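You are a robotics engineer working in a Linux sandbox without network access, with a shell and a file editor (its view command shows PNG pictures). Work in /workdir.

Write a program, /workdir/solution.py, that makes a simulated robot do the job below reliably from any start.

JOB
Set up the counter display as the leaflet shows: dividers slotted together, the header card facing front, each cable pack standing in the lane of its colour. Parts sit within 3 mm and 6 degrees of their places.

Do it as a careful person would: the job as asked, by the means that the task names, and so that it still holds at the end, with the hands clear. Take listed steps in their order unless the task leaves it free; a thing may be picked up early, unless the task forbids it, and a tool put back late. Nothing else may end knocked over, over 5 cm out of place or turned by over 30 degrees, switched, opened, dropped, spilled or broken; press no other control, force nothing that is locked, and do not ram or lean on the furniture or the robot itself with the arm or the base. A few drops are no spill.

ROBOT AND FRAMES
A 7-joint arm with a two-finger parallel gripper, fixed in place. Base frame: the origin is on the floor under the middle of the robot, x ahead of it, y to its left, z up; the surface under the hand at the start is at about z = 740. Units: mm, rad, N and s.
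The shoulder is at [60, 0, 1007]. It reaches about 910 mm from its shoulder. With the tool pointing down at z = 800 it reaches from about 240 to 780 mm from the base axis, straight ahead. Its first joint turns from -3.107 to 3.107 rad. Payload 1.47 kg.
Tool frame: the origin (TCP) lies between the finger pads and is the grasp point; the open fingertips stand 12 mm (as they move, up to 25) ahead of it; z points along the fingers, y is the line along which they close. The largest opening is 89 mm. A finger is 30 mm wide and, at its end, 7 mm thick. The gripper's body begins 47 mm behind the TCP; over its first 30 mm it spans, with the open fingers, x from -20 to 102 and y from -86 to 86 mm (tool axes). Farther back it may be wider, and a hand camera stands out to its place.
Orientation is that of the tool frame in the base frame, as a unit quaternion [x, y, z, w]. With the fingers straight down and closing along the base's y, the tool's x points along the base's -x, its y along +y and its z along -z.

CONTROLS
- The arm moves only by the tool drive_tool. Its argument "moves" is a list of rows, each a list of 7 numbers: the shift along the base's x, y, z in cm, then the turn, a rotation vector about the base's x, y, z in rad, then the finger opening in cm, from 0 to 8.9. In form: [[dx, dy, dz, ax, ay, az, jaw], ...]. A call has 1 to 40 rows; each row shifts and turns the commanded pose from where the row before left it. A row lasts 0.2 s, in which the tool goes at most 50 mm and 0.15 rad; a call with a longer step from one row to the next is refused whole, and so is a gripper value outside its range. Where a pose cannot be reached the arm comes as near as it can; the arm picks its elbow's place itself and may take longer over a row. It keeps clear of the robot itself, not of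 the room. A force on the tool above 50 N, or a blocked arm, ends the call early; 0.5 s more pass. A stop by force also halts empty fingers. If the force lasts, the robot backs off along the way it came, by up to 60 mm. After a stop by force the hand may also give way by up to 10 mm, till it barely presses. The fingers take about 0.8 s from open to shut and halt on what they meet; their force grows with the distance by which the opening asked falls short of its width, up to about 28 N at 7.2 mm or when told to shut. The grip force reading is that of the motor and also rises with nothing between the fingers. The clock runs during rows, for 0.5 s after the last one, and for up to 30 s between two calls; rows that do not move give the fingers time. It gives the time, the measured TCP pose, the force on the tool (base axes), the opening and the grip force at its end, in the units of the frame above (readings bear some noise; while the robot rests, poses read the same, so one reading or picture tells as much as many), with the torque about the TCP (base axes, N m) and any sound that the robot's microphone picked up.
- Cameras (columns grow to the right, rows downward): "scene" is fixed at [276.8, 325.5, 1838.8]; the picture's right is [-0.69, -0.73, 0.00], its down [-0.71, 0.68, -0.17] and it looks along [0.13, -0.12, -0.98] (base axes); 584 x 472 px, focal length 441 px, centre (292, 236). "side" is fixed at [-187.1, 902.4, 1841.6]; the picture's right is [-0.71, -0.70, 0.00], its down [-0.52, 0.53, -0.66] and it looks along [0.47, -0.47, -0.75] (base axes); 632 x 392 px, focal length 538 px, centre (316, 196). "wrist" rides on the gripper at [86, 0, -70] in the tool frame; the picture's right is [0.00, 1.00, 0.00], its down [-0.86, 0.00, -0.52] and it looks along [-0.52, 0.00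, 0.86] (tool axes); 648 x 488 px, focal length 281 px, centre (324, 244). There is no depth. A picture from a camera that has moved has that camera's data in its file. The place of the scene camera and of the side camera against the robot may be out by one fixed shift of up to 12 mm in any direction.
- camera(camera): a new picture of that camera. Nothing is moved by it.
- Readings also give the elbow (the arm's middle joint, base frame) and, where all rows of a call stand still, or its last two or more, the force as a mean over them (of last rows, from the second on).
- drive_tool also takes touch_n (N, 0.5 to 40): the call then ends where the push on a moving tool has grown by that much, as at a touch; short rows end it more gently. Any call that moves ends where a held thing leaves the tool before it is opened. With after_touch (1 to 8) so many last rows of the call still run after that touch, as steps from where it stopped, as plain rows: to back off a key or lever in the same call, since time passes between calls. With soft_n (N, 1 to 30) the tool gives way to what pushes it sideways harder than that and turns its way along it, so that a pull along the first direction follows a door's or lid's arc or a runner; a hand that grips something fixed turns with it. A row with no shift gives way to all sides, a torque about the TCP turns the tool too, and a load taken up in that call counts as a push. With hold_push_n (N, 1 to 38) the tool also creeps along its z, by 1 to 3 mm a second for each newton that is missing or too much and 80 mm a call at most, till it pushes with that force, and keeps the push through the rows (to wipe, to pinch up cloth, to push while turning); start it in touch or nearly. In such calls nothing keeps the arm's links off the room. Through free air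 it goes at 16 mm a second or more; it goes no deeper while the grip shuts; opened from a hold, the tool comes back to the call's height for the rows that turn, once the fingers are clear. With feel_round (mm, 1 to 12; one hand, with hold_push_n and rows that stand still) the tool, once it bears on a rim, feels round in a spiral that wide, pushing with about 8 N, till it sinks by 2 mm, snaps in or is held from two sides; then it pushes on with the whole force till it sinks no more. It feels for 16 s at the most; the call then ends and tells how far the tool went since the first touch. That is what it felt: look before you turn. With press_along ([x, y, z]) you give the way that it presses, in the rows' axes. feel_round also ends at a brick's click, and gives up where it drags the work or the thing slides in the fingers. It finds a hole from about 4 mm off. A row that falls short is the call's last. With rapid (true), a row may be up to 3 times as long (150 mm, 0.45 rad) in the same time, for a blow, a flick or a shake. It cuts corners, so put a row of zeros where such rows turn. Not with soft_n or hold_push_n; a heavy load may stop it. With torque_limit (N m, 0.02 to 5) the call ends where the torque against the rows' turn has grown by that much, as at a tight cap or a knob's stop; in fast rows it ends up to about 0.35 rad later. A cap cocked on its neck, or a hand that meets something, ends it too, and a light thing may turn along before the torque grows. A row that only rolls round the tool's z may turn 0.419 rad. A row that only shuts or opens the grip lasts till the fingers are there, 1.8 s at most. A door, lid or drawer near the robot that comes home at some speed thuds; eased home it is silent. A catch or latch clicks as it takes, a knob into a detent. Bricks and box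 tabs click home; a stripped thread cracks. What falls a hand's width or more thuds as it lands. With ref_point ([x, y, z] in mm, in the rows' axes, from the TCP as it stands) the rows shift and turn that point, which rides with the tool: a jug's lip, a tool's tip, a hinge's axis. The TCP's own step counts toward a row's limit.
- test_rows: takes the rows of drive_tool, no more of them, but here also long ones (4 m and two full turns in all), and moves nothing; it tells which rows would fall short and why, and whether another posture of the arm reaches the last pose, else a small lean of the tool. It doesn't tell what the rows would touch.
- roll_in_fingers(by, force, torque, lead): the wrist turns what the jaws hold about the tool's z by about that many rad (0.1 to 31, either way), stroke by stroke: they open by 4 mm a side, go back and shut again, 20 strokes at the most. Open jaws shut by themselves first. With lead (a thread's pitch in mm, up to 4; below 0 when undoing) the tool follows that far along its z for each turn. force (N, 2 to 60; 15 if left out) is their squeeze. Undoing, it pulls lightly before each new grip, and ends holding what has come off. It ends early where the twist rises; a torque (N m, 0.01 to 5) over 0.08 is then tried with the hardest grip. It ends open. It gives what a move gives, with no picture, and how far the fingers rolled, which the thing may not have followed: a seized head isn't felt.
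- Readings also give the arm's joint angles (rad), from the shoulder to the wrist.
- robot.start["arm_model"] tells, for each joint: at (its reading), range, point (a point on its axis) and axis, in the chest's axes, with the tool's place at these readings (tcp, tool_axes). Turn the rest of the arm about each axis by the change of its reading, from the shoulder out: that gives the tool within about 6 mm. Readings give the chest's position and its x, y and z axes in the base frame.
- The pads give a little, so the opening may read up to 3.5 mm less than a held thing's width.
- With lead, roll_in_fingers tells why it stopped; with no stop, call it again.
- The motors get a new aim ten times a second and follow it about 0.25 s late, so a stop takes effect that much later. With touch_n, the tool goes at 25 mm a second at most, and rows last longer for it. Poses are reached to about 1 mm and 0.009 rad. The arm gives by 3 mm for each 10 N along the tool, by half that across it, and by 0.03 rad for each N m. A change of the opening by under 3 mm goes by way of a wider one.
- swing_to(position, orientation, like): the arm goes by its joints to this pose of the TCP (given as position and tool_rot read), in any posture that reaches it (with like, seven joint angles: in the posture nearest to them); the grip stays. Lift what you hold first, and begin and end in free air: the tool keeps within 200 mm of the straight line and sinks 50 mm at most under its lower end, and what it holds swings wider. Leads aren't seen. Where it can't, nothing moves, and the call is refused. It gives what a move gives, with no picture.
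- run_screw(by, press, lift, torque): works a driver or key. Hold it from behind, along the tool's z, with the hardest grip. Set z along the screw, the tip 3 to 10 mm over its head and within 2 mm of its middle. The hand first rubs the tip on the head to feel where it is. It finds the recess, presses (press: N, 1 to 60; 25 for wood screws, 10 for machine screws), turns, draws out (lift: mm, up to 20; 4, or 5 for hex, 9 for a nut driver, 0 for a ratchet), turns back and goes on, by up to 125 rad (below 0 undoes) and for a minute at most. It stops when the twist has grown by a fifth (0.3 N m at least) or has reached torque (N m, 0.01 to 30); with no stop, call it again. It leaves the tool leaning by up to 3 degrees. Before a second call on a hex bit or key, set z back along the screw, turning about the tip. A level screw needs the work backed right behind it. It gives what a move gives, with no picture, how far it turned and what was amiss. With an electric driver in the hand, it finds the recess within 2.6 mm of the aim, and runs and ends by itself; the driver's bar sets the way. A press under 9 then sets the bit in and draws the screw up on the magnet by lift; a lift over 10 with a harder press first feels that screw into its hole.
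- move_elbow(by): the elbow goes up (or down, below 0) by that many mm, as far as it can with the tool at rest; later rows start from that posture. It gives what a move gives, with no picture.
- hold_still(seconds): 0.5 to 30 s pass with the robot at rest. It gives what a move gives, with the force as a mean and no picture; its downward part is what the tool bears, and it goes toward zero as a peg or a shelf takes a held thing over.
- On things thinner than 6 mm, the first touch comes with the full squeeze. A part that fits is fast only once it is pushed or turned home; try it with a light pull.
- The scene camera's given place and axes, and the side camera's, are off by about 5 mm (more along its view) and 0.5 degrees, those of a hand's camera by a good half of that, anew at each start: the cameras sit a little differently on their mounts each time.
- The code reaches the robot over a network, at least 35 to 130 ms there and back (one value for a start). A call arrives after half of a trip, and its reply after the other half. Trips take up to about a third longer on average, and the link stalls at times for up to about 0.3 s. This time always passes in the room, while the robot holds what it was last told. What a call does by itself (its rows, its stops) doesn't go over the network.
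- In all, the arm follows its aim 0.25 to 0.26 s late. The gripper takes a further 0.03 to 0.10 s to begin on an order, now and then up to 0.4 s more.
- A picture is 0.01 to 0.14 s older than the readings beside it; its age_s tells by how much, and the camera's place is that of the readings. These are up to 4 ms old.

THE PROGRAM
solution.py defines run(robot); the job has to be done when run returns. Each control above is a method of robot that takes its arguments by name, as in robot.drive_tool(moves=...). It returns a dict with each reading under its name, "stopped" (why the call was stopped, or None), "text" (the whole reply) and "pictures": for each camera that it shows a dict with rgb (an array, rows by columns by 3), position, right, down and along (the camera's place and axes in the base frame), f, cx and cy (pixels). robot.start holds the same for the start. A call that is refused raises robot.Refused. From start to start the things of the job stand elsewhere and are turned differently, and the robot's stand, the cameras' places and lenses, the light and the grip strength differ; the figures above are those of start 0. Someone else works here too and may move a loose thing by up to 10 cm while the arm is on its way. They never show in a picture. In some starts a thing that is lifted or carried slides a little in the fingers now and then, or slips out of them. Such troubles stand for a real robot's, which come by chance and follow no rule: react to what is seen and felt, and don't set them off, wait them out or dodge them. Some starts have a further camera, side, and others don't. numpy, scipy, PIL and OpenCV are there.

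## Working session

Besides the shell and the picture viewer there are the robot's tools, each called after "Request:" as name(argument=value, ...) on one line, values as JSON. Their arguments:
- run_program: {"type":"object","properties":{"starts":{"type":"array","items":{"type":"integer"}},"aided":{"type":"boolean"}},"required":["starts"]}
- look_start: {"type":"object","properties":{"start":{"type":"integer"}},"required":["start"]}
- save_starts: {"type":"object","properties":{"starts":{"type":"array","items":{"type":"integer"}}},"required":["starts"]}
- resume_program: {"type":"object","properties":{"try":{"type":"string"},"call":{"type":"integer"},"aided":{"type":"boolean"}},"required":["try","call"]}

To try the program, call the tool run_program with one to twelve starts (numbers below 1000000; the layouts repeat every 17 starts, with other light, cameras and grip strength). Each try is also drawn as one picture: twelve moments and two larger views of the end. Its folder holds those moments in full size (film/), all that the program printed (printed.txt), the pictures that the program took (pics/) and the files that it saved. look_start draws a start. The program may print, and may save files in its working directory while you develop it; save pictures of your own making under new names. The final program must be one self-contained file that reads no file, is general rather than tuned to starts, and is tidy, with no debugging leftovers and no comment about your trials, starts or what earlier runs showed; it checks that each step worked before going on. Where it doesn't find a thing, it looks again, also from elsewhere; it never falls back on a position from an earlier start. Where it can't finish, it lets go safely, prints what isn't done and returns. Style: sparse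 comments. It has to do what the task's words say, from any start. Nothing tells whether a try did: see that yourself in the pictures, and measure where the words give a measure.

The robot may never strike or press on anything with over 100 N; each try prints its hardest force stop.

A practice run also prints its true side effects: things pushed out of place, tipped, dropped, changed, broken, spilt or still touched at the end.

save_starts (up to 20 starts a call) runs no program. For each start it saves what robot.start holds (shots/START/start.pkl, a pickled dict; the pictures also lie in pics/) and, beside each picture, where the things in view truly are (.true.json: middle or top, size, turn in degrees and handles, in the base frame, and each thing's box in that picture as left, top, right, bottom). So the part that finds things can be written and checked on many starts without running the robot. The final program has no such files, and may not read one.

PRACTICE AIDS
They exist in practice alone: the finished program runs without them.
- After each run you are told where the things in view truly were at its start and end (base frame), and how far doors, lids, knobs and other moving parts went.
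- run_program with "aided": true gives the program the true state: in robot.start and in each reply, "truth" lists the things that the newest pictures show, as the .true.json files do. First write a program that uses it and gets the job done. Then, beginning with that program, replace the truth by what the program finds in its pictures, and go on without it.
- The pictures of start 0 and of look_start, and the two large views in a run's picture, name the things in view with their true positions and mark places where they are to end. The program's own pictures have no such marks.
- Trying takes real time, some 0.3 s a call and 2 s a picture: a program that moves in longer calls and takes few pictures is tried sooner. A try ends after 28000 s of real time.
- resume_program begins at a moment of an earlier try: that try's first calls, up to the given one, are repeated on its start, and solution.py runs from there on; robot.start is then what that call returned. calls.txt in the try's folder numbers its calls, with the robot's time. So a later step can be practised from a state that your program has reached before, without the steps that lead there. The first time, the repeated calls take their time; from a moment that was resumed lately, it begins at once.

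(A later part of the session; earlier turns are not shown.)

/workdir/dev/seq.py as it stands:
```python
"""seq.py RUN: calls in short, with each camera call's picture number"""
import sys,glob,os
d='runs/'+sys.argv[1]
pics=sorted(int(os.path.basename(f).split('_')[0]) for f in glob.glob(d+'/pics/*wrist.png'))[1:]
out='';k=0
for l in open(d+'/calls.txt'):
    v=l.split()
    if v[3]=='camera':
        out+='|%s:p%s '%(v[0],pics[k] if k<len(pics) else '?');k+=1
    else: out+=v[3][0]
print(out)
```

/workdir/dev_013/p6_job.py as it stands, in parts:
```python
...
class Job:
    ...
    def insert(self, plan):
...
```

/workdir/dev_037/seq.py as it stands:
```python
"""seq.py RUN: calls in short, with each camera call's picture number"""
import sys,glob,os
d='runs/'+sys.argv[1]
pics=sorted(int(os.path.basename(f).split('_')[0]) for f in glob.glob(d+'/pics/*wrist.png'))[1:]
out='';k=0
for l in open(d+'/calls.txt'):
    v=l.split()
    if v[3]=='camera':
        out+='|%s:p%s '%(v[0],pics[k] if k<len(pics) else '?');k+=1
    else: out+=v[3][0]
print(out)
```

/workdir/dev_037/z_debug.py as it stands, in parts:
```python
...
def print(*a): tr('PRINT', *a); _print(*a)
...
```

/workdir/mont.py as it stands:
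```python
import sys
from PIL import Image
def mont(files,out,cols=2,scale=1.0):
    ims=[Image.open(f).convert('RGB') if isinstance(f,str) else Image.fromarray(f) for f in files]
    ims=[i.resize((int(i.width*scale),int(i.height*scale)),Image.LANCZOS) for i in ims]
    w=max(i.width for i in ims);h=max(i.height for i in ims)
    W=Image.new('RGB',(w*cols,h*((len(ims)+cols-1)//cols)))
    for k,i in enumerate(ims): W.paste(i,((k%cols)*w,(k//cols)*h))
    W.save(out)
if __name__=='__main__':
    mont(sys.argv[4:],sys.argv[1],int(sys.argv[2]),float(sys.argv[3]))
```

View /workdir/runs/037_start290/film.png

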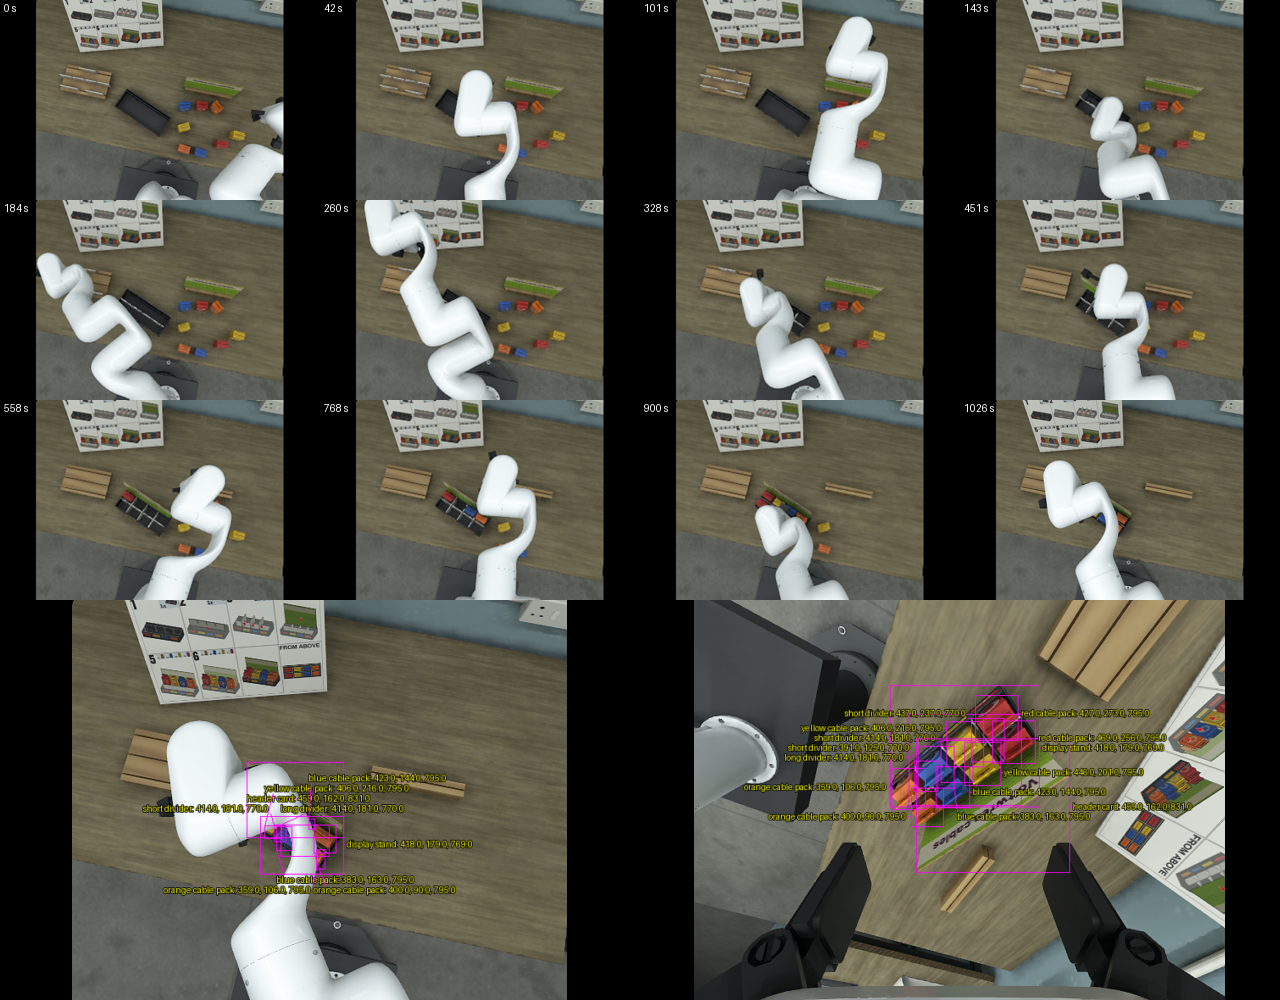

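Request:
run_program(starts=[294,295,296,297,298,299,300,301,302,303,304,305])

```text
start 294: the program ran to its end; ended at 831 s after 490 calls; force stops 0; side effects: none; picture: runs/038_start294/film.png
truly, at the start (base frame, mm): display stand middle [343.0, 486.0, 769.0], turned 58.0 degrees; long divider middle [127.0, 735.0, 770.0], turned -45.0 degrees; short divider middle [49.0, 742.0, 770.0], turned -45.0 degrees; short divider middle [134.0, 658.0, 770.0], turned -45.0 degrees; short divider middle [163.0, 771.0, 770.0], turned -45.0 degrees; header card middle [586.0, 374.0, 831.0], turned -45.0 degrees; red cable pack middle [471.0, 298.0, 791.0], turned -25.0 degrees; red cable pack middle [389.0, 196.0, 791.0], turned -29.0 degrees; yellow cable pack middle [370.0, 310.0, 791.0], turned -71.0 degrees; yellow cable pack middle [611.0, 204.0, 791.0], turned -61.0 degrees; blue cable pack middle [548.0, 142.0, 791.0], turned 153.0 degrees; blue cable pack middle [431.0, 401.0, 791.0], turned -66.0 degrees; orange cable pack middle [561.0, 286.0, 791.0], turned -19.0 degrees; orange cable pack middle [262.0, 281.0, 791.0], turned -46.0 degrees
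truly, at the end (base frame, mm): display stand middle [343.0, 488.0, 769.0], turned 59.0 degrees; long divider middle [347.0, 487.0, 770.0], turned -121.0 degrees; short divider middle [347.0, 486.0, 770.0], turned -31.0 degrees; short divider middle [378.0, 537.0, 770.0], turned -31.0 degrees; short divider middle [315.0, 435.0, 770.0], turned -32.0 degrees; header card middle [305.0, 510.0, 831.0], turned 59.0 degrees; red cable pack middle [320.0, 397.0, 795.0], turned 59.0 degrees; red cable pack middle [282.0, 420.0, 795.0], turned 59.0 degrees; yellow cable pack middle [311.0, 471.0, 795.0], turned 59.0 degrees; yellow cable pack middle [351.0, 448.0, 795.0], turned -121.0 degrees; blue cable pack middle [343.0, 521.0, 795.0], turned -121.0 degrees; blue cable pack middle [381.0, 500.0, 795.0], turned 59.0 degrees; orange cable pack middle [374.0, 574.0, 795.0], turned 59.0 degrees; orange cable pack middle [411.0, 551.0, 795.0], turned 58.0 degrees
The display is set up.

start 295: the program ran to its end; ended at 1004 s after 575 calls; force stops 0; side effects: none; picture: runs/038_start295/film.png
truly, at the start (base frame, mm): display stand middle [314.0, 501.0, 769.0], turned -27.0 degrees; long divider middle [163.0, 771.0, 770.0], turned -45.0 degrees; short divider middle [85.0, 778.0, 770.0], turned -45.0 degrees; short divider middle [170.0, 693.0, 770.0], turned -45.0 degrees; short divider middle [198.0, 806.0, 770.0], turned -45.0 degrees; header card middle [622.0, 409.0, 831.0], turned -45.0 degrees; red cable pack middle [431.0, 346.0, 791.0], turned -55.0 degrees; red cable pack middle [510.0, 278.0, 791.0], turned -29.0 degrees; yellow cable pack middle [293.0, 339.0, 791.0], turned -39.0 degrees; yellow cable pack middle [583.0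, 239.0, 791.0], turned -38.0 degrees; blue cable pack middle [575.0, 148.0, 791.0], turned -133.0 degrees; blue cable pack middle [525.0, 415.0, 791.0], turned -72.0 degrees; orange cable pack middle [595.0, 308.0, 791.0], turned -40.0 degrees; orange cable pack middle [422.0, 251.0, 791.0], turned -26.0 degrees
truly, at the end (base frame, mm): display stand middle [315.0, 506.0, 769.0], turned -28.0 degrees; long divider middle [313.0, 502.0, 770.0], turned -28.0 degrees; short divider middle [366.0, 474.0, 770.0], turned -117.0 degrees; short divider middle [313.0, 502.0, 770.0], turned -118.0 degrees; short divider middle [260.0, 530.0, 770.0], turned -118.0 degrees; header card middle [335.0, 543.0, 831.0], turned -28.0 degrees; red cable pack middle [223.0, 524.0, 795.0], turned 152.0 degrees; red cable pack middle [244.0, 564.0, 795.0], turned -28.0 degrees; yellow cable pack middle [277.0, 496.0, 795.0], turned -28.0 degrees; yellow cable pack middle [296.0, 535.0, 795.0], turned -28.0 degrees; blue cable pack middle [351.0, 509.0, 795.0], turned -26.0 degrees; blue cable pack middle [330.0, 469.0, 795.0], turned -28.0 degrees; orange cable pack middle [383.0, 441.0, 795.0], turned -28.0 degrees; orange cable pack middle [404.0, 478.0, 795.0], turned -28.0 degrees
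The display is set up.

start 296: the program ran to its end; ended at 905 s after 524 calls; force stops 0; side effects: none; picture: runs/038_start296/film.png
truly, at the start (base frame, mm): display stand middle [452.0, 158.0, 769.0], turned -65.0 degrees; long divider middle [510.0, 430.0, 770.0], turned -90.0 degrees; short divider middle [460.0, 490.0, 770.0], turned -90.0 degrees; short divider middle [460.0, 370.0, 770.0], turned -90.0 degrees; short divider middle [560.0, 430.0, 770.0], turned -90.0 degrees; header card middle [579.0, -150.0, 831.0], turned -90.0 degrees; red cable pack middle [520.0, -164.0, 791.0], turned -105.0 degrees; red cable pack middle [318.0, -162.0, 791.0], turned -97.0 degrees; yellow cable pack middle [379.0, -75.0, 791.0], turned -11.0 degrees; yellow cable pack middle [530.0, -305.0, 791.0], turned -76.0 degrees; blue cable pack middle [304.0, -289.0, 791.0], turned 36.0 degrees; blue cable pack middle [516.0, -68.0, 791.0], turned -80.0 degrees; orange cable pack middle [430.0, -197.0, 791.0], turned -39.0 degrees; orange cable pack middle [289.0, -80.0, 791.0], turned -85.0 degrees
truly, at the end (base frame, mm): display stand middle [453.0, 159.0, 769.0], turned -65.0 degrees; long divider middle [450.0, 157.0, 770.0], turned 115.0 degrees; short divider middle [450.0, 157.0, 770.0], turned -155.0 degrees; short divider middle [475.0, 103.0, 770.0], turned -155.0 degrees; short divider middle [424.0, 211.0, 770.0], turned -155.0 degrees; header card middle [493.0, 177.0, 831.0], turned -65.0 degrees; red cable pack middle [431.0, 248.0, 795.0], turned 115.0 degrees; red cable pack middle [391.0, 229.0, 795.0], turned 115.0 degrees; yellow cable pack middle [457.0, 194.0, 795.0], turned 115.0 degrees; yellow cable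 pack middle [417.0, 176.0, 795.0], turned -66.0 degrees; blue cable pack middle [443.0, 122.0, 795.0], turned 115.0 degrees; blue cable pack middle [482.0, 139.0, 795.0], turned -66.0 degrees; orange cable pack middle [508.0, 84.0, 795.0], turned -65.0 degrees; orange cable pack middle [468.0, 65.0, 795.0], turned 115.0 degrees
The display is set up.

start 297: the program ran to its end; ended at 810 s after 477 calls; force stops 0; side effects: none; picture: runs/038_start297/film.png
truly, at the start (base frame, mm): display stand middle [412.0, 135.0, 769.0], turned 168.0 degrees; long divider middle [510.0, 430.0, 770.0], turned -90.0 degrees; short divider middle [460.0, 490.0, 770.0], turned -90.0 degrees; short divider middle [460.0, 370.0, 770.0], turned -90.0 degrees; short divider middle [560.0, 430.0, 770.0], turned -90.0 degrees; header card middle [579.0, -150.0, 831.0], turned -90.0 degrees; red cable pack middle [394.0, -106.0, 791.0], turned -63.0 degrees; red cable pack middle [334.0, -184.0, 791.0], turned -118.0 degrees; yellow cable pack middle [325.0, 14.0, 791.0], turned -71.0 degrees; yellow cable pack middle [452.0, -226.0, 791.0], turned -58.0 degrees; blue cable pack middle [396.0, -311.0, 791.0], turned 76.0 degrees; blue cable pack middle [432.0, -30.0, 791.0], turned -128.0 degrees; orange cable pack middle [506.0, -104.0, 791.0], turned -85.0 degrees; orange cable pack middle [298.0, -52.0, 791.0], turned 171.0 degrees
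truly, at the end (base frame, mm): display stand middle [409.0, 135.0, 769.0], turned 168.0 degrees; long divider middle [410.0, 139.0, 770.0], turned 168.0 degrees; short divider middle [351.0, 151.0, 770.0], turned -102.0 degrees; short divider middle [410.0, 138.0, 770.0], turned -102.0 degrees; short divider middle [469.0, 126.0, 770.0], turned -102.0 degrees; header card middle [401.0, 90.0, 831.0], turned 168.0 degrees; red cable pack middle [494.0, 99.0, 795.0], turned 168.0 degrees; red cable pack middle [502.0, 143.0, 795.0], turned -12.0 degrees; yellow cable pack middle [444.0, 155.0, 795.0], turned -10.0 degrees; yellow cable pack middle [436.0, 112.0, 795.0], turned 168.0 degrees; blue cable pack middle [385.0, 166.0, 795.0], turned -11.0 degrees; blue cable pack middle [376.0, 123.0, 795.0], turned 168.0 degrees; orange cable pack middle [318.0, 136.0, 795.0], turned 168.0 degrees; orange cable pack middle [326.0, 179.0, 795.0], turned -12.0 degrees; leaflet middle [766.0, 279.0, 873.0], turned -92.0 degrees
The display is set up.

start 298: the program ran to its end; ended at 847 s after 469 calls; force stops 0; side effects: none; picture: runs/038_start298/film.png
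truly, at the start (base frame, mm): display stand middle [503.0, 93.0, 769.0], turned -46.0 degrees; long divider middle [510.0, 380.0, 770.0], turned -90.0 degrees; short divider middle [460.0, 440.0, 770.0], turned -90.0 degrees; short divider middle [460.0, 320.0, 770.0], turned -90.0 degrees; short divider middle [560.0, 380.0, 770.0], turned -90.0 degrees; header card middle [579.0, -200.0, 831.0], turned -90.0 degrees; red cable pack middle [485.0, -165.0, 791.0], turned 7.0 degrees; red cable pack middle [380.0, -159.0, 791.0], turned -80.0 degrees; yellow cable pack middle [418.0, -79.0, 791.0], turned -57.0 degrees; yellow cable pack middle [526.0, -345.0, 791.0], turned -77.0 degrees; blue cable pack middle [282.0, -230.0, 791.0], turned 100.0 degrees; blue cable pack middle [519.0, -79.0, 791.0], turned 125.0 degrees; orange cable pack middle [515.0, -263.0, 791.0], turned -91.0 degrees; orange cable pack middle [304.0, -108.0, 791.0], turned -70.0 degrees
truly, at the end (base frame, mm): display stand middle [504.0, 94.0, 769.0], turned -47.0 degrees; long divider middle [501.0, 91.0, 770.0], turned 133.0 degrees; short divider middle [460.0, 135.0, 770.0], turned -137.0 degrees; short divider middle [501.0, 91.0, 770.0], turned -137.0 degrees; short divider middle [542.0, 48.0, 770.0], turned -137.0 degrees; header card middle [537.0, 124.0, 831.0], turned -47.0 degrees; red cable pack middle [457.0, 172.0, 795.0], turned 133.0 degrees; red cable pack middle [423.0, 141.0, 795.0], turned -47.0 degrees; yellow cable pack middle [465.0, 98.0, 795.0], turned -47.0 degrees; yellow cable pack middle [496.0, 128.0, 795.0], turned -46.0 degrees; blue cable pack middle [537.0, 84.0, 795.0], turned 133.0 degrees; blue cable pack middle [505.0, 53.0, 795.0], turned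 133.0 degrees; orange cable pack middle [578.0, 40.0, 795.0], turned -47.0 degrees; orange cable pack middle [547.0, 11.0, 795.0], turned 133.0 degrees; leaflet middle [811.0, 217.0, 873.0], turned -71.0 degrees
The display is set up.

start 299: the program ran to its end; ended at 1378 s after 738 calls; force stops 0; side effects: none; picture: runs/038_start299/film.png
truly, at the start (base frame, mm): display stand middle [310.0, 370.0, 769.0], turned -145.0 degrees; long divider middle [127.0, 665.0, 770.0], turned -45.0 degrees; short divider middle [50.0, 672.0, 770.0], turned -45.0 degrees; short divider middle [134.0, 587.0, 770.0], turned -45.0 degrees; short divider middle [163.0, 700.0, 770.0], turned -45.0 degrees; header card middle [586.0, 303.0, 831.0], turned -45.0 degrees; red cable pack middle [500.0, 279.0, 791.0], turned -43.0 degrees; red cable pack middle [420.0, 73.0, 791.0], turned -73.0 degrees; yellow cable pack middle [355.0, 227.0, 791.0], turned -74.0 degrees; yellow cable pack middle [575.0, 111.0, 791.0], turned -54.0 degrees; blue cable pack middle [542.0, 31.0, 791.0], turned -139.0 degrees; blue cable pack middle [410.0, 284.0, 791.0], turned -28.0 degrees; orange cable pack middle [550.0, 196.0, 791.0], turned -96.0 degrees; orange cable pack middle [437.0, 191.0, 791.0], turned -38.0 degrees; leaflet middle [411.0, 706.0, 873.0], turned -57.0 degrees
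truly, at the end (base frame, mm): display stand middle [310.0, 369.0, 769.0], turned -145.0 degrees; long divider middle [308.0, 373.0, 770.0], turned -145.0 degrees; short divider middle [357.0, 407.0, 770.0], turned -55.0 degrees; short divider middle [308.0, 372.0, 770.0], turned -55.0 degrees; short divider middle [259.0, 339.0, 770.0], turned -55.0 degrees; header card middle [335.0, 334.0, 831.0], turned -145.0 degrees; red cable pack middle [369.0, 444.0, 795.0], turned 35.0 degrees; red cable pack middle [393.0, 407.0, 795.0], turned 35.0 degrees; yellow cable pack middle [319.0, 409.0, 795.0], turned 35.0 degrees; yellow cable pack middle [346.0, 372.0, 795.0], turned -145.0 degrees; blue cable pack middle [296.0, 339.0, 795.0], turned -144.0 degrees; blue cable pack middle [270.0, 374.0, 795.0], turned 35.0 degrees; orange cable pack middle [247.0, 304.0, 795.0], turned -145.0 degrees; orange cable pack middle [221.0, 339.0, 795.0], turned -145.0 degrees; leaflet middle [411.0, 706.0, 873.0], turned -57.0 degrees
Trying again: the part slipped out.
Trying again: the part slipped out.
The display is set up.

start 300: the program ran to its end; ended at 826 s after 482 calls; force stops 0; side effects: none; picture: runs/038_start300/film.png
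truly, at the start (base frame, mm): display stand middle [542.0, 288.0, 769.0], turned -118.0 degrees; long divider middle [610.0, 580.0, 770.0], turned -90.0 degrees; short divider middle [560.0, 640.0, 770.0], turned -90.0 degrees; short divider middle [560.0, 520.0, 770.0], turned -90.0 degrees; short divider middle [660.0, 580.0, 770.0], turned -90.0 degrees; header card middle [679.0, 0.0, 831.0], turned -90.0 degrees; red cable pack middle [554.0, 36.0, 791.0], turned -101.0 degrees; red cable pack middle [483.0, -54.0, 791.0], turned -83.0 degrees; yellow cable pack middle [472.0, 103.0, 791.0], turned -77.0 degrees; yellow cable pack middle [554.0, -108.0, 791.0], turned -96.0 degrees; blue cable pack middle [456.0, -122.0, 791.0], turned -73.0 degrees; blue cable pack middle [558.0, 99.0, 791.0], turned 6.0 degrees; orange cable pack middle [620.0, 39.0, 791.0], turned -85.0 degrees; orange cable pack middle [497.0, 21.0, 791.0], turned -76.0 degrees
truly, at the end (base frame, mm): display stand middle [543.0, 288.0, 769.0], turned -118.0 degrees; long divider middle [539.0, 290.0, 770.0], turned -118.0 degrees; short divider middle [540.0, 290.0, 770.0], turned 152.0 degrees; short divider middle [512.0, 237.0, 770.0], turned 152.0 degrees; short divider middle [567.0, 343.0, 770.0], turned 152.0 degrees; header card middle [582.0, 267.0, 831.0], turned -118.0 degrees; red cable pack middle [561.0, 381.0, 795.0], turned 62.0 degrees; red cable pack middle [601.0, 361.0, 795.0], turned -118.0 degrees; yellow cable pack middle [534.0, 327.0, 795.0], turned 63.0 degrees; yellow cable pack middle [571.0, 306.0, 795.0], turned 62.0 degrees; blue cable pack middle [505.0, 274.0, 795.0], turned -118.0 degrees; blue cable pack middle [544.0, 252.0, 795.0], turned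 -117.0 degrees; orange cable pack middle [516.0, 199.0, 795.0], turned 62.0 degrees; orange cable pack middle [478.0, 221.0, 795.0], turned 62.0 degrees
The display is set up.

start 301: the program ran to its end; ended at 933 s after 571 calls; force stops 0; side effects: none; picture: runs/038_start301/film.png
truly, at the start (base frame, mm): display stand middle [219.0, 534.0, 769.0], turned -143.0 degrees; long divider middle [127.0, 735.0, 770.0], turned -45.0 degrees; short divider middle [50.0, 742.0, 770.0], turned -45.0 degrees; short divider middle [134.0, 658.0, 770.0], turned -45.0 degrees; short divider middle [163.0, 771.0, 770.0], turned -45.0 degrees; header card middle [586.0, 374.0, 831.0], turned -45.0 degrees; red cable pack middle [330.0, 272.0, 791.0], turned -24.0 degrees; red cable pack middle [432.0, 275.0, 791.0], turned -40.0 degrees; yellow cable pack middle [353.0, 424.0, 791.0], turned -23.0 degrees; yellow cable pack middle [546.0, 118.0, 791.0], turned -47.0 degrees; blue cable pack middle [455.0, 119.0, 791.0], turned -31.0 degrees; blue cable pack middle [417.0, 357.0, 791.0], turned -28.0 degrees; orange cable pack middle [539.0, 254.0, 791.0], turned -18.0 degrees; orange cable pack middle [365.0, 194.0, 791.0], turned -50.0 degrees
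truly, at the end (base frame, mm): display stand middle [220.0, 532.0, 769.0], turned -143.0 degrees; long divider middle [217.0, 535.0, 770.0], turned -143.0 degrees; short divider middle [218.0, 536.0, 770.0], turned -53.0 degrees; short divider middle [170.0, 499.0, 770.0], turned -53.0 degrees; short divider middle [266.0, 571.0, 770.0], turned -53.0 degrees; header card middle [247.0, 496.0, 831.0], turned -143.0 degrees; red cable pack middle [301.0, 572.0, 795.0], turned -143.0 degrees; red cable pack middle [275.0, 607.0, 795.0], turned 36.0 degrees; yellow cable pack middle [230.0, 572.0, 795.0], turned 37.0 degrees; yellow cable pack middle [255.0, 537.0, 795.0], turned -143.0 degrees; blue cable pack middle [207.0, 499.0, 795.0], turned -143.0 degrees; blue cable pack middle [181.0, 535.0, 795.0], turned -144.0 degrees; orange cable pack middle [159.0, 463.0, 795.0], turned -143.0 degrees; orange cable pack middle [132.0, 498.0, 795.0], turned 36.0 degrees; leaflet middle [425.0, 791.0, 873.0], turned -32.0 degrees
The display is set up.

start 302: the program ran to its end; ended at 806 s after 470 calls; force stops 0; side effects: none; picture: runs/038_start302/film.png
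truly, at the start (base frame, mm): display stand middle [432.0, 202.0, 769.0], turned 68.0 degrees; long divider middle [510.0, 480.0, 770.0], turned -90.0 degrees; short divider middle [460.0, 540.0, 770.0], turned -90.0 degrees; short divider middle [460.0, 420.0, 770.0], turned -90.0 degrees; short divider middle [560.0, 480.0, 770.0], turned -90.0 degrees; header card middle [579.0, -100.0, 831.0], turned -90.0 degrees; red cable pack middle [433.0, -97.0, 791.0], turned -110.0 degrees; red cable pack middle [344.0, -124.0, 791.0], turned -97.0 degrees; yellow cable pack middle [385.0, 1.0, 791.0], turned -89.0 degrees; yellow cable pack middle [504.0, -265.0, 791.0], turned -59.0 degrees; blue cable pack middle [327.0, -224.0, 791.0], turned -50.0 degrees; blue cable pack middle [445.0, 10.0, 791.0], turned 21.0 degrees; orange cable pack middle [518.0, -126.0, 791.0], turned -95.0 degrees; orange cable pack middle [290.0, -53.0, 791.0], turned -75.0 degrees
truly, at the end (base frame, mm): display stand middle [433.0, 204.0, 769.0], turned 68.0 degrees; long divider middle [437.0, 203.0, 770.0], turned -112.0 degrees; short divider middle [415.0, 147.0, 770.0], turned 159.0 degrees; short divider middle [437.0, 203.0, 770.0], turned 158.0 degrees; short divider middle [460.0, 258.0, 770.0], turned 159.0 degrees; header card middle [392.0, 220.0, 831.0], turned 68.0 degrees; red cable pack middle [385.0, 127.0, 795.0], turned -112.0 degrees; red cable pack middle [425.0, 111.0, 795.0], turned -112.0 degrees; yellow cable pack middle [447.0, 166.0, 795.0], turned -112.0 degrees; yellow cable pack middle [406.0, 182.0, 795.0], turned 68.0 degrees; blue cable pack middle [428.0, 239.0, 795.0], turned 68.0 degrees; blue cable pack middle [469.0, 221.0, 795.0], turned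 -112.0 degrees; orange cable pack middle [451.0, 295.0, 795.0], turned -112.0 degrees; orange cable pack middle [491.0, 279.0, 795.0], turned -112.0 degrees
The display is set up.

start 303: the program ran to its end; ended at 859 s after 490 calls; force stops 0; side effects: none; picture: runs/038_start303/film.png
truly, at the start (base frame, mm): display stand middle [485.0, 250.0, 769.0], turned -86.0 degrees; long divider middle [510.0, 530.0, 770.0], turned -90.0 degrees; short divider middle [460.0, 590.0, 770.0], turned -90.0 degrees; short divider middle [460.0, 470.0, 770.0], turned -90.0 degrees; short divider middle [560.0, 530.0, 770.0], turned -90.0 degrees; header card middle [579.0, -50.0, 831.0], turned -90.0 degrees; red cable pack middle [527.0, 15.0, 791.0], turned -101.0 degrees; red cable pack middle [380.0, -75.0, 791.0], turned -75.0 degrees; yellow cable pack middle [335.0, 42.0, 791.0], turned -121.0 degrees; yellow cable pack middle [404.0, -187.0, 791.0], turned -58.0 degrees; blue cable pack middle [293.0, -158.0, 791.0], turned -56.0 degrees; blue cable pack middle [443.0, 67.0, 791.0], turned -161.0 degrees; orange cable pack middle [451.0, -95.0, 791.0], turned -93.0 degrees; orange cable pack middle [316.0, -30.0, 791.0], turned -87.0 degrees
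truly, at the end (base frame, mm): display stand middle [487.0, 250.0, 769.0], turned -86.0 degrees; long divider middle [484.0, 250.0, 770.0], turned -86.0 degrees; short divider middle [487.0, 191.0, 770.0], turned -176.0 degrees; short divider middle [484.0, 250.0, 770.0], turned -176.0 degrees; short divider middle [479.0, 310.0, 770.0], turned -176.0 degrees; header card middle [531.0, 254.0, 831.0], turned -86.0 degrees; red cable pack middle [455.0, 339.0, 795.0], turned 94.0 degrees; red cable pack middle [499.0, 342.0, 795.0], turned 94.0 degrees; yellow cable pack middle [459.0, 278.0, 795.0], turned 94.0 degrees; yellow cable pack middle [504.0, 281.0, 795.0], turned -87.0 degrees; blue cable pack middle [463.0, 219.0, 795.0], turned 94.0 degrees; blue cable pack middle [508.0, 223.0, 795.0], turned -86.0 degrees; orange cable pack middle [467.0, 160.0, 795.0], turned 94.0 degrees; orange cable pack middle [511.0, 162.0, 795.0], turned 94.0 degrees
The display is set up.

start 304: the program ran to its end; ended at 824 s after 474 calls; force stops 0; side effects: none; picture: runs/038_start304/film.png
truly, at the start (base frame, mm): display stand middle [275.0, 475.0, 769.0], turned -75.0 degrees; long divider middle [127.0, 735.0, 770.0], turned -45.0 degrees; short divider middle [50.0, 742.0, 770.0], turned -45.0 degrees; short divider middle [134.0, 658.0, 770.0], turned -45.0 degrees; short divider middle [163.0, 771.0, 770.0], turned -45.0 degrees; header card middle [586.0, 374.0, 831.0], turned -45.0 degrees; red cable pack middle [467.0, 267.0, 791.0], turned -36.0 degrees; red cable pack middle [430.0, 159.0, 791.0], turned -36.0 degrees; yellow cable pack middle [371.0, 299.0, 791.0], turned -39.0 degrees; yellow cable pack middle [554.0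, 242.0, 791.0], turned -102.0 degrees; blue cable pack middle [533.0, 85.0, 791.0], turned -62.0 degrees; blue cable pack middle [400.0, 354.0, 791.0], turned -44.0 degrees; orange cable pack middle [507.0, 358.0, 791.0], turned 140.0 degrees; orange cable pack middle [359.0, 190.0, 791.0], turned -49.0 degrees
truly, at the end (base frame, mm): display stand middle [276.0, 476.0, 769.0], turned -75.0 degrees; long divider middle [272.0, 475.0, 770.0], turned -76.0 degrees; short divider middle [272.0, 474.0, 770.0], turned -166.0 degrees; short divider middle [258.0, 533.0, 770.0], turned -165.0 degrees; short divider middle [288.0, 417.0, 770.0], turned -165.0 degrees; header card middle [319.0, 487.0, 831.0], turned -75.0 degrees; red cable pack middle [228.0, 556.0, 795.0], turned -75.0 degrees; red cable pack middle [270.0, 567.0, 795.0], turned -76.0 degrees; yellow cable pack middle [244.0, 498.0, 795.0], turned 106.0 degrees; yellow cable pack middle [285.0, 509.0, 795.0], turned -75.0 degrees; blue cable pack middle [302.0, 452.0, 795.0], turned -76.0 degrees; blue cable pack middle [260.0, 440.0, 795.0], turned 104.0 degrees; orange cable pack middle [273.0, 383.0, 795.0], turned -74.0 degrees; orange cable pack middle [316.0, 393.0, 795.0], turned -76.0 degrees; leaflet middle [432.0, 793.0, 873.0], turned -52.0 degrees
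The display is set up.

start 305: the program ran to its end; ended at 867 s after 501 calls; force stops 0; side effects: none; picture: runs/038_start305/film.png
truly, at the start (base frame, mm): display stand middle [321.0, 513.0, 769.0], turned -56.0 degrees; long divider middle [127.0, 735.0, 770.0], turned -45.0 degrees; short divider middle [50.0, 742.0, 770.0], turned -45.0 degrees; short divider middle [134.0, 658.0, 770.0], turned -45.0 degrees; short divider middle [163.0, 771.0, 770.0], turned -45.0 degrees; header card middle [586.0, 374.0, 831.0], turned -45.0 degrees; red cable pack middle [541.0, 316.0, 791.0], turned -43.0 degrees; red cable pack middle [406.0, 254.0, 791.0], turned 162.0 degrees; yellow cable pack middle [279.0, 288.0, 791.0], turned -58.0 degrees; yellow cable pack middle [573.0, 176.0, 791.0], turned -49.0 degrees; blue cable pack middle [520.0, 108.0, 791.0], turned -34.0 degrees; blue cable pack middle [425.0, 359.0, 791.0], turned -158.0 degrees; orange cable pack middle [608.0, 264.0, 791.0], turned 89.0 degrees; orange cable pack middle [334.0, 212.0, 791.0], turned -51.0 degrees
truly, at the end (base frame, mm): display stand middle [320.0, 514.0, 769.0], turned -56.0 degrees; long divider middle [317.0, 512.0, 770.0], turned -56.0 degrees; short divider middle [284.0, 561.0, 770.0], turned -146.0 degrees; short divider middle [350.0, 462.0, 770.0], turned -146.0 degrees; short divider middle [317.0, 512.0, 770.0], turned -146.0 degrees; header card middle [358.0, 539.0, 831.0], turned -56.0 degrees; red cable pack middle [248.0, 575.0, 795.0], turned 124.0 degrees; red cable pack middle [284.0, 599.0, 795.0], turned 124.0 degrees; yellow cable pack middle [281.0, 524.0, 795.0], turned -56.0 degrees; yellow cable pack middle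 [318.0, 550.0, 795.0], turned -56.0 degrees; blue cable pack middle [315.0, 474.0, 795.0], turned -56.0 degrees; blue cable pack middle [353.0, 498.0, 795.0], turned 124.0 degrees; orange cable pack middle [386.0, 450.0, 795.0], turned 124.0 degrees; orange cable pack middle [348.0, 426.0, 795.0], turned 123.0 degrees; leaflet middle [378.0, 735.0, 873.0], turned -46.0 degrees
The display is set up.
```

```bash
cd /workdir && cat > dev/e038.txt <<'EOF'
294 343 488 59 347 487 -121 347 486 -31 378 537 -31 315 435 -32 305 510 59 320 397 59 282 420 59 311 471 59 351 448 -121 343 521 -121 381 500 59 374 574 59 411 551 58
295 315 506 -28 313 502 -28 366 474 -117 313 502 -118 260 530 -118 335 543 -28 223 524 152 244 564 -28 277 496 -28 296 535 -28 351 509 -26 330 469 -28 383 441 -28 404 478 -28
296 453 159 -65 450 157 115 450 157 -155 475 103 -155 424 211 -155 493 177 -65 431 248 115 391 229 115 457 194 115 417 176 -66 443 122 115 482 139 -66 508 84 -65 468 65 115
297 409 135 168 410 139 168 351 151 -102 410 138 -102 469 126 -102 401 90 168 494 99 168 502 143 -12 444 155 -10 436 112 168 385 166 -11 376 123 168 318 136 168 326 179 -12
298 504 94 -47 501 91 133 460 135 -137 501 91 -137 542 48 -137 537 124 -47 457 172 133 423 141 -47 465 98 -47 496 128 -46 537 84 133 505 53 133 578 40 -47 547 11 133
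299 310 369 -145 308 373 -145 357 407 -55 308 372 -55 259 339 -55 335 334 -145 369 444 35 393 407 35 319 409 35 346 372 -145 296 339 -144 270 374 35 247 304 -145 221 339 -145
300 543 288 -118 539 290 -118 540 290 152 512 237 152 567 343 152 582 267 -118 561 381 62 601 361 -118 534 327 63 571 306 62 505 274 -118 544 252 -117 516 199 62 478 221 62
301 220 532 -143 217 535 -143 218 536 -53 170 499 -53 266 571 -53 247 496 -143 301 572 -143 275 607 36 230 572 37 255 537 -143 207 499 -143 181 535 -144 159 463 -143 132 498 36
302 433 204 68 437 203 -112 415 147 159 437 203 158 460 258 159 392 220 68 385 127 -112 425 111 -112 447 166 -112 406 182 68 428 239 68 469 221 -112 451 295 -112 491 279 -112
303 487 250 -86 484 250 -86 487 191 -176 484 250 -176 479 310 -176 531 254 -86 455 339 94 499 342 94 459 278 94 504 281 -87 463 219 94 508 223 -86 467 160 94 511 162 94
304 276 476 -75 272 475 -76 272 474 -166 258 533 -165 288 417 -165 319 487 -75 228 556 -75 270 567 -76 244 498 106 285 509 -75 302 452 -76 260 440 104 273 383 -74 316 393 -76
305 320 514 -56 317 512 -56 284 561 -146 350 462 -146 317 512 -146 358 539 -56 248 575 124 284 599 124 281 524 -56 318 550 -56 315 474 -56 353 498 124 386 450 124 348 426 123
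EOF
python dev/endscore.py < dev/e038.txt; cmp solution.py runs/038_start305/solution.py && cmp solution.py runs/037_start282/solution.py && echo "solution.py = the one tried"; grep -H "" runs/03[78]_*/printed.txt | grep -v "is set up" | sort | uniq -c; grep -c "open(\|pickle\|truth\|np.load\|imwrite" solution.py
```

```text
294 plates 1.2 packs [1.1 0.7 1.5 1.3 2.  0.2 0.5 1.2] raw max 2.0 yaw 0.9 card 0.0 distinct True
295 plates 2.0 packs [0.6 0.6 1.  0.9 2.  0.9 0.9 1.8] raw max 2.5 yaw 1.9 card 0.0 distinct True
296 plates 0.8 packs [0.4 0.5 0.6 1.2 1.6 0.3 0.9 1.1] raw max 1.5 yaw 1.1 card 0.0 distinct True
297 plates 1.3 packs [0.4 1.4 1.  1.5 0.3 0.3 0.9 0.8] raw max 1.9 yaw 1.7 card 0.0 distinct True
298 plates 0.7 packs [1.3 1.  0.5 0.7 0.7 1.3 0.7 0.8] raw max 1.4 yaw 0.9 card 0.0 distinct True
299 plates 1.2 packs [1.7 1.4 1.3 1.  1.5 0.7 0.9 0.5] raw max 2.1 yaw 1.0 card 0.0 distinct True
300 plates 0.7 packs [1.4 1.7 0.3 1.8 1.  1.4 1.4 0.5] raw max 2.0 yaw 0.7 card 0.0 distinct True
301 plates 0.9 packs [1.8 1.4 2.  1.3 0.6 0.6 0.5 0.8] raw max 2.1 yaw 1.0 card 0.0 distinct True
302 plates 0.7 packs [1.7 0.8 0.8 1.  0.4 1.3 1.1 1. ] raw max 2.4 yaw 0.8 card 0.0 distinct True
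303 plates 0.8 packs [0.6 0.5 0.6 1.  0.5 1.4 1.3 0.5] raw max 1.9 yaw 1.0 card 0.0 distinct True
304 plates 0.9 packs [0.3 0.9 0.6 1.1 1.  1.3 1.3 0.6] raw max 1.4 yaw 1.3 card 0.0 distinct True
305 plates 0.8 packs [0.9 1.2 1.2 1.2 0.8 1.5 0.9 1.5] raw max 1.8 yaw 0.8 card 0.0 distinct True
solution.py = the one tried
      2 runs/037_start290/printed.txt:Trying again: the part slipped out.
      1 runs/037_start291/printed.txt:Trying again: the part slipped out.
      2 runs/038_start299/printed.txt:Trying again: the part slipped out.
0
```

View /workdir/runs/038_start299/film.png

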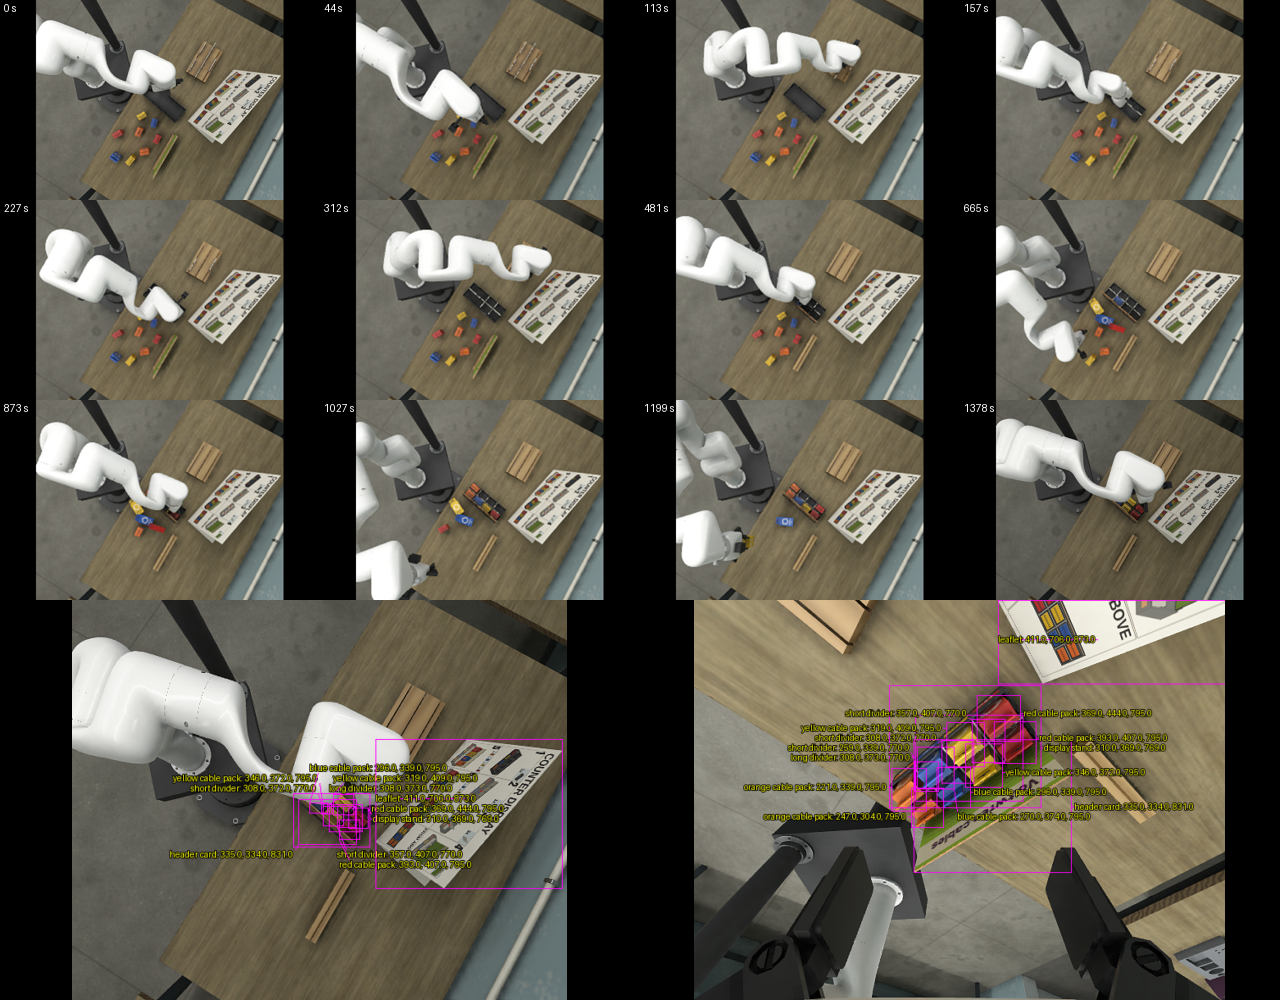

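```bash
cd /workdir && cmp solution.py runs/038_start305/solution.py && echo "solution.py = the one tried"; python dev/seq.py 038_start299 > /tmp/s299.txt; cut -c500-1500 /tmp/s299.txt; python - <<'EOF'
import glob,os,sys
sys.path.insert(0,'.')
from mont import mont
d='runs/038_start299'
pics=sorted(glob.glob(d+'/pics/*wrist.png'),key=lambda f:int(os.path.basename(f).split('_')[0]))[1:]
ts=[float(l.split()[1]) for l in open(d+'/calls.txt') if l.split()[3]=='camera']
sel=[(t,f) for t,f in zip(ts,pics) if 440<t<670]
print([(t,os.path.basename(f)) for t,f in sel])
mont([f for _,f in sel][:16],'/tmp/m299.png',4,0.6)
EOF
```

```text
solution.py = the one tried
270 dsd|242:p275 ddddddsss|252:p286 d|254:p288 ddddddddddddddddddddddddddsd|283:p319 dsd|287:p323 dsd|291:p327 ddddddssss|302:p339 d|304:p341 ddddddddsd|315:p353 ddddddssddddsd|330:p369 dsd|334:p373 dsd|338:p377 dsd|342:p382 dsd|346:p386 dsd|350:p390 dsd|354:p395 dsd|358:p399 dsd|362:p403 dsd|366:p408 dsd|370:p412 dsd|374:p416 dsd|378:p420 dsd|382:p425 dsd|386:p429 dsd|390:p433 dsd|394:p437 ddddddssss|405:p449 d|407:p451 dddddddddsd|419:p464 dddddddddddsd|433:p478 dsd|437:p482 dsd|441:p486 dsd|445:p491 dsd|449:p495 dsd|453:p499 dsd|457:p503 dsd|461:p507 dsd|465:p512 ddddddsss|475:p522 d|477:p524 ddddddddddsd|490:p538 ddddddsss|500:p548 d|502:p550 ddddddddsd|513:p562 dsd|517:p566 dsd|521:p570 ddddddssss|532:p582 d|534:p584 dddddddddddddsddddddssssddddddddsd|569:p620 dsd|573:p624 dsd|577:p628 dsd|581:p633 dsd|585:p637 ddddddssss|596:p648 d|598:p650 dddddddddddddsddddddsssssddddddddsd|634:p688 dsd|638:p692 dsd|642:p696 dsd|646:p700 dsd|650:p704 ddddddssss|661:p716 d|663:p718 dddddddsdddddd
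[(447.7, '327_wrist.png'), (463.5, '339_wrist.png'), (467.2, '341_wrist.png'), (496.9, '353_wrist.png'), (522.2, '369_wrist.png'), (527.4, '373_wrist.png'), (533.0, '377_wrist.png'), (538.1, '382_wrist.png'), (552.8, '386_wrist.png'), (559.2, '390_wrist.png'), (565.4, '395_wrist.png'), (571.9, '399_wrist.png'), (590.9, '403_wrist.png'), (597.3, '408_wrist.png'), (603.4, '412_wrist.png'), (609.8, '416_wrist.png'), (625.5, '420_wrist.png'), (632.1, '425_wrist.png'), (638.3, '429_wrist.png'), (644.7, '433_wrist.png'), (659.7, '437_wrist.png')]
```

View /tmp/m299.png

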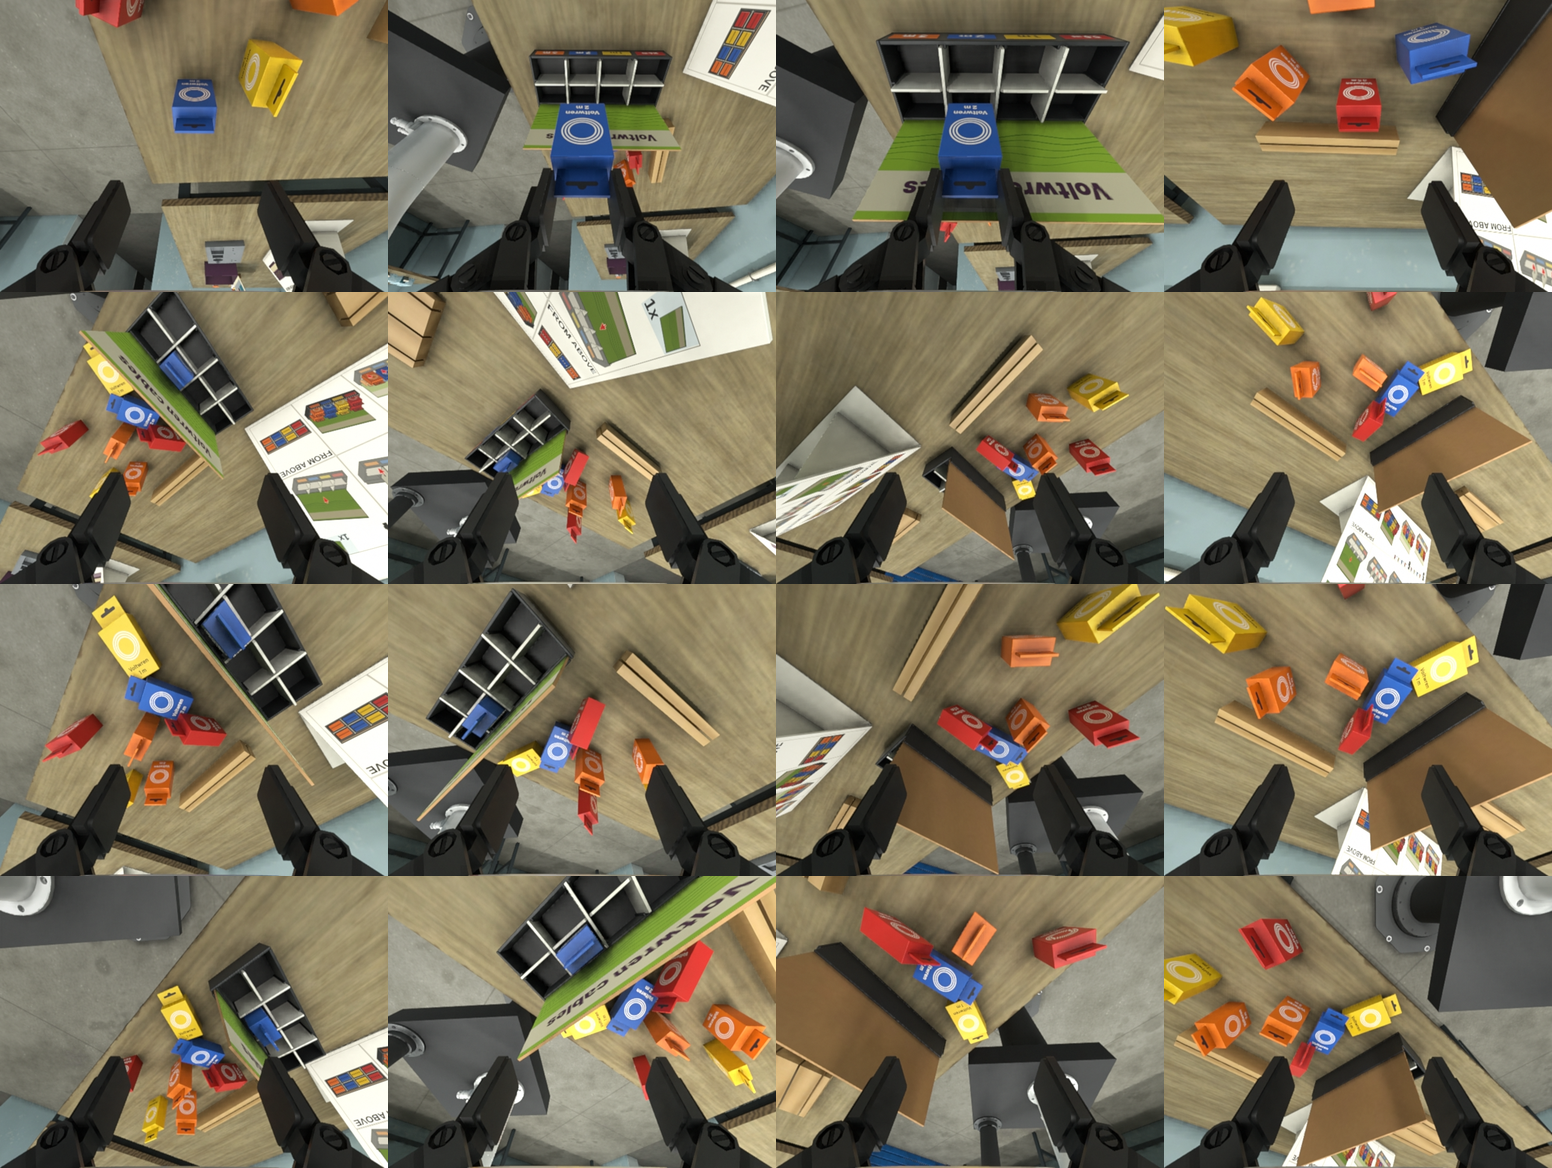

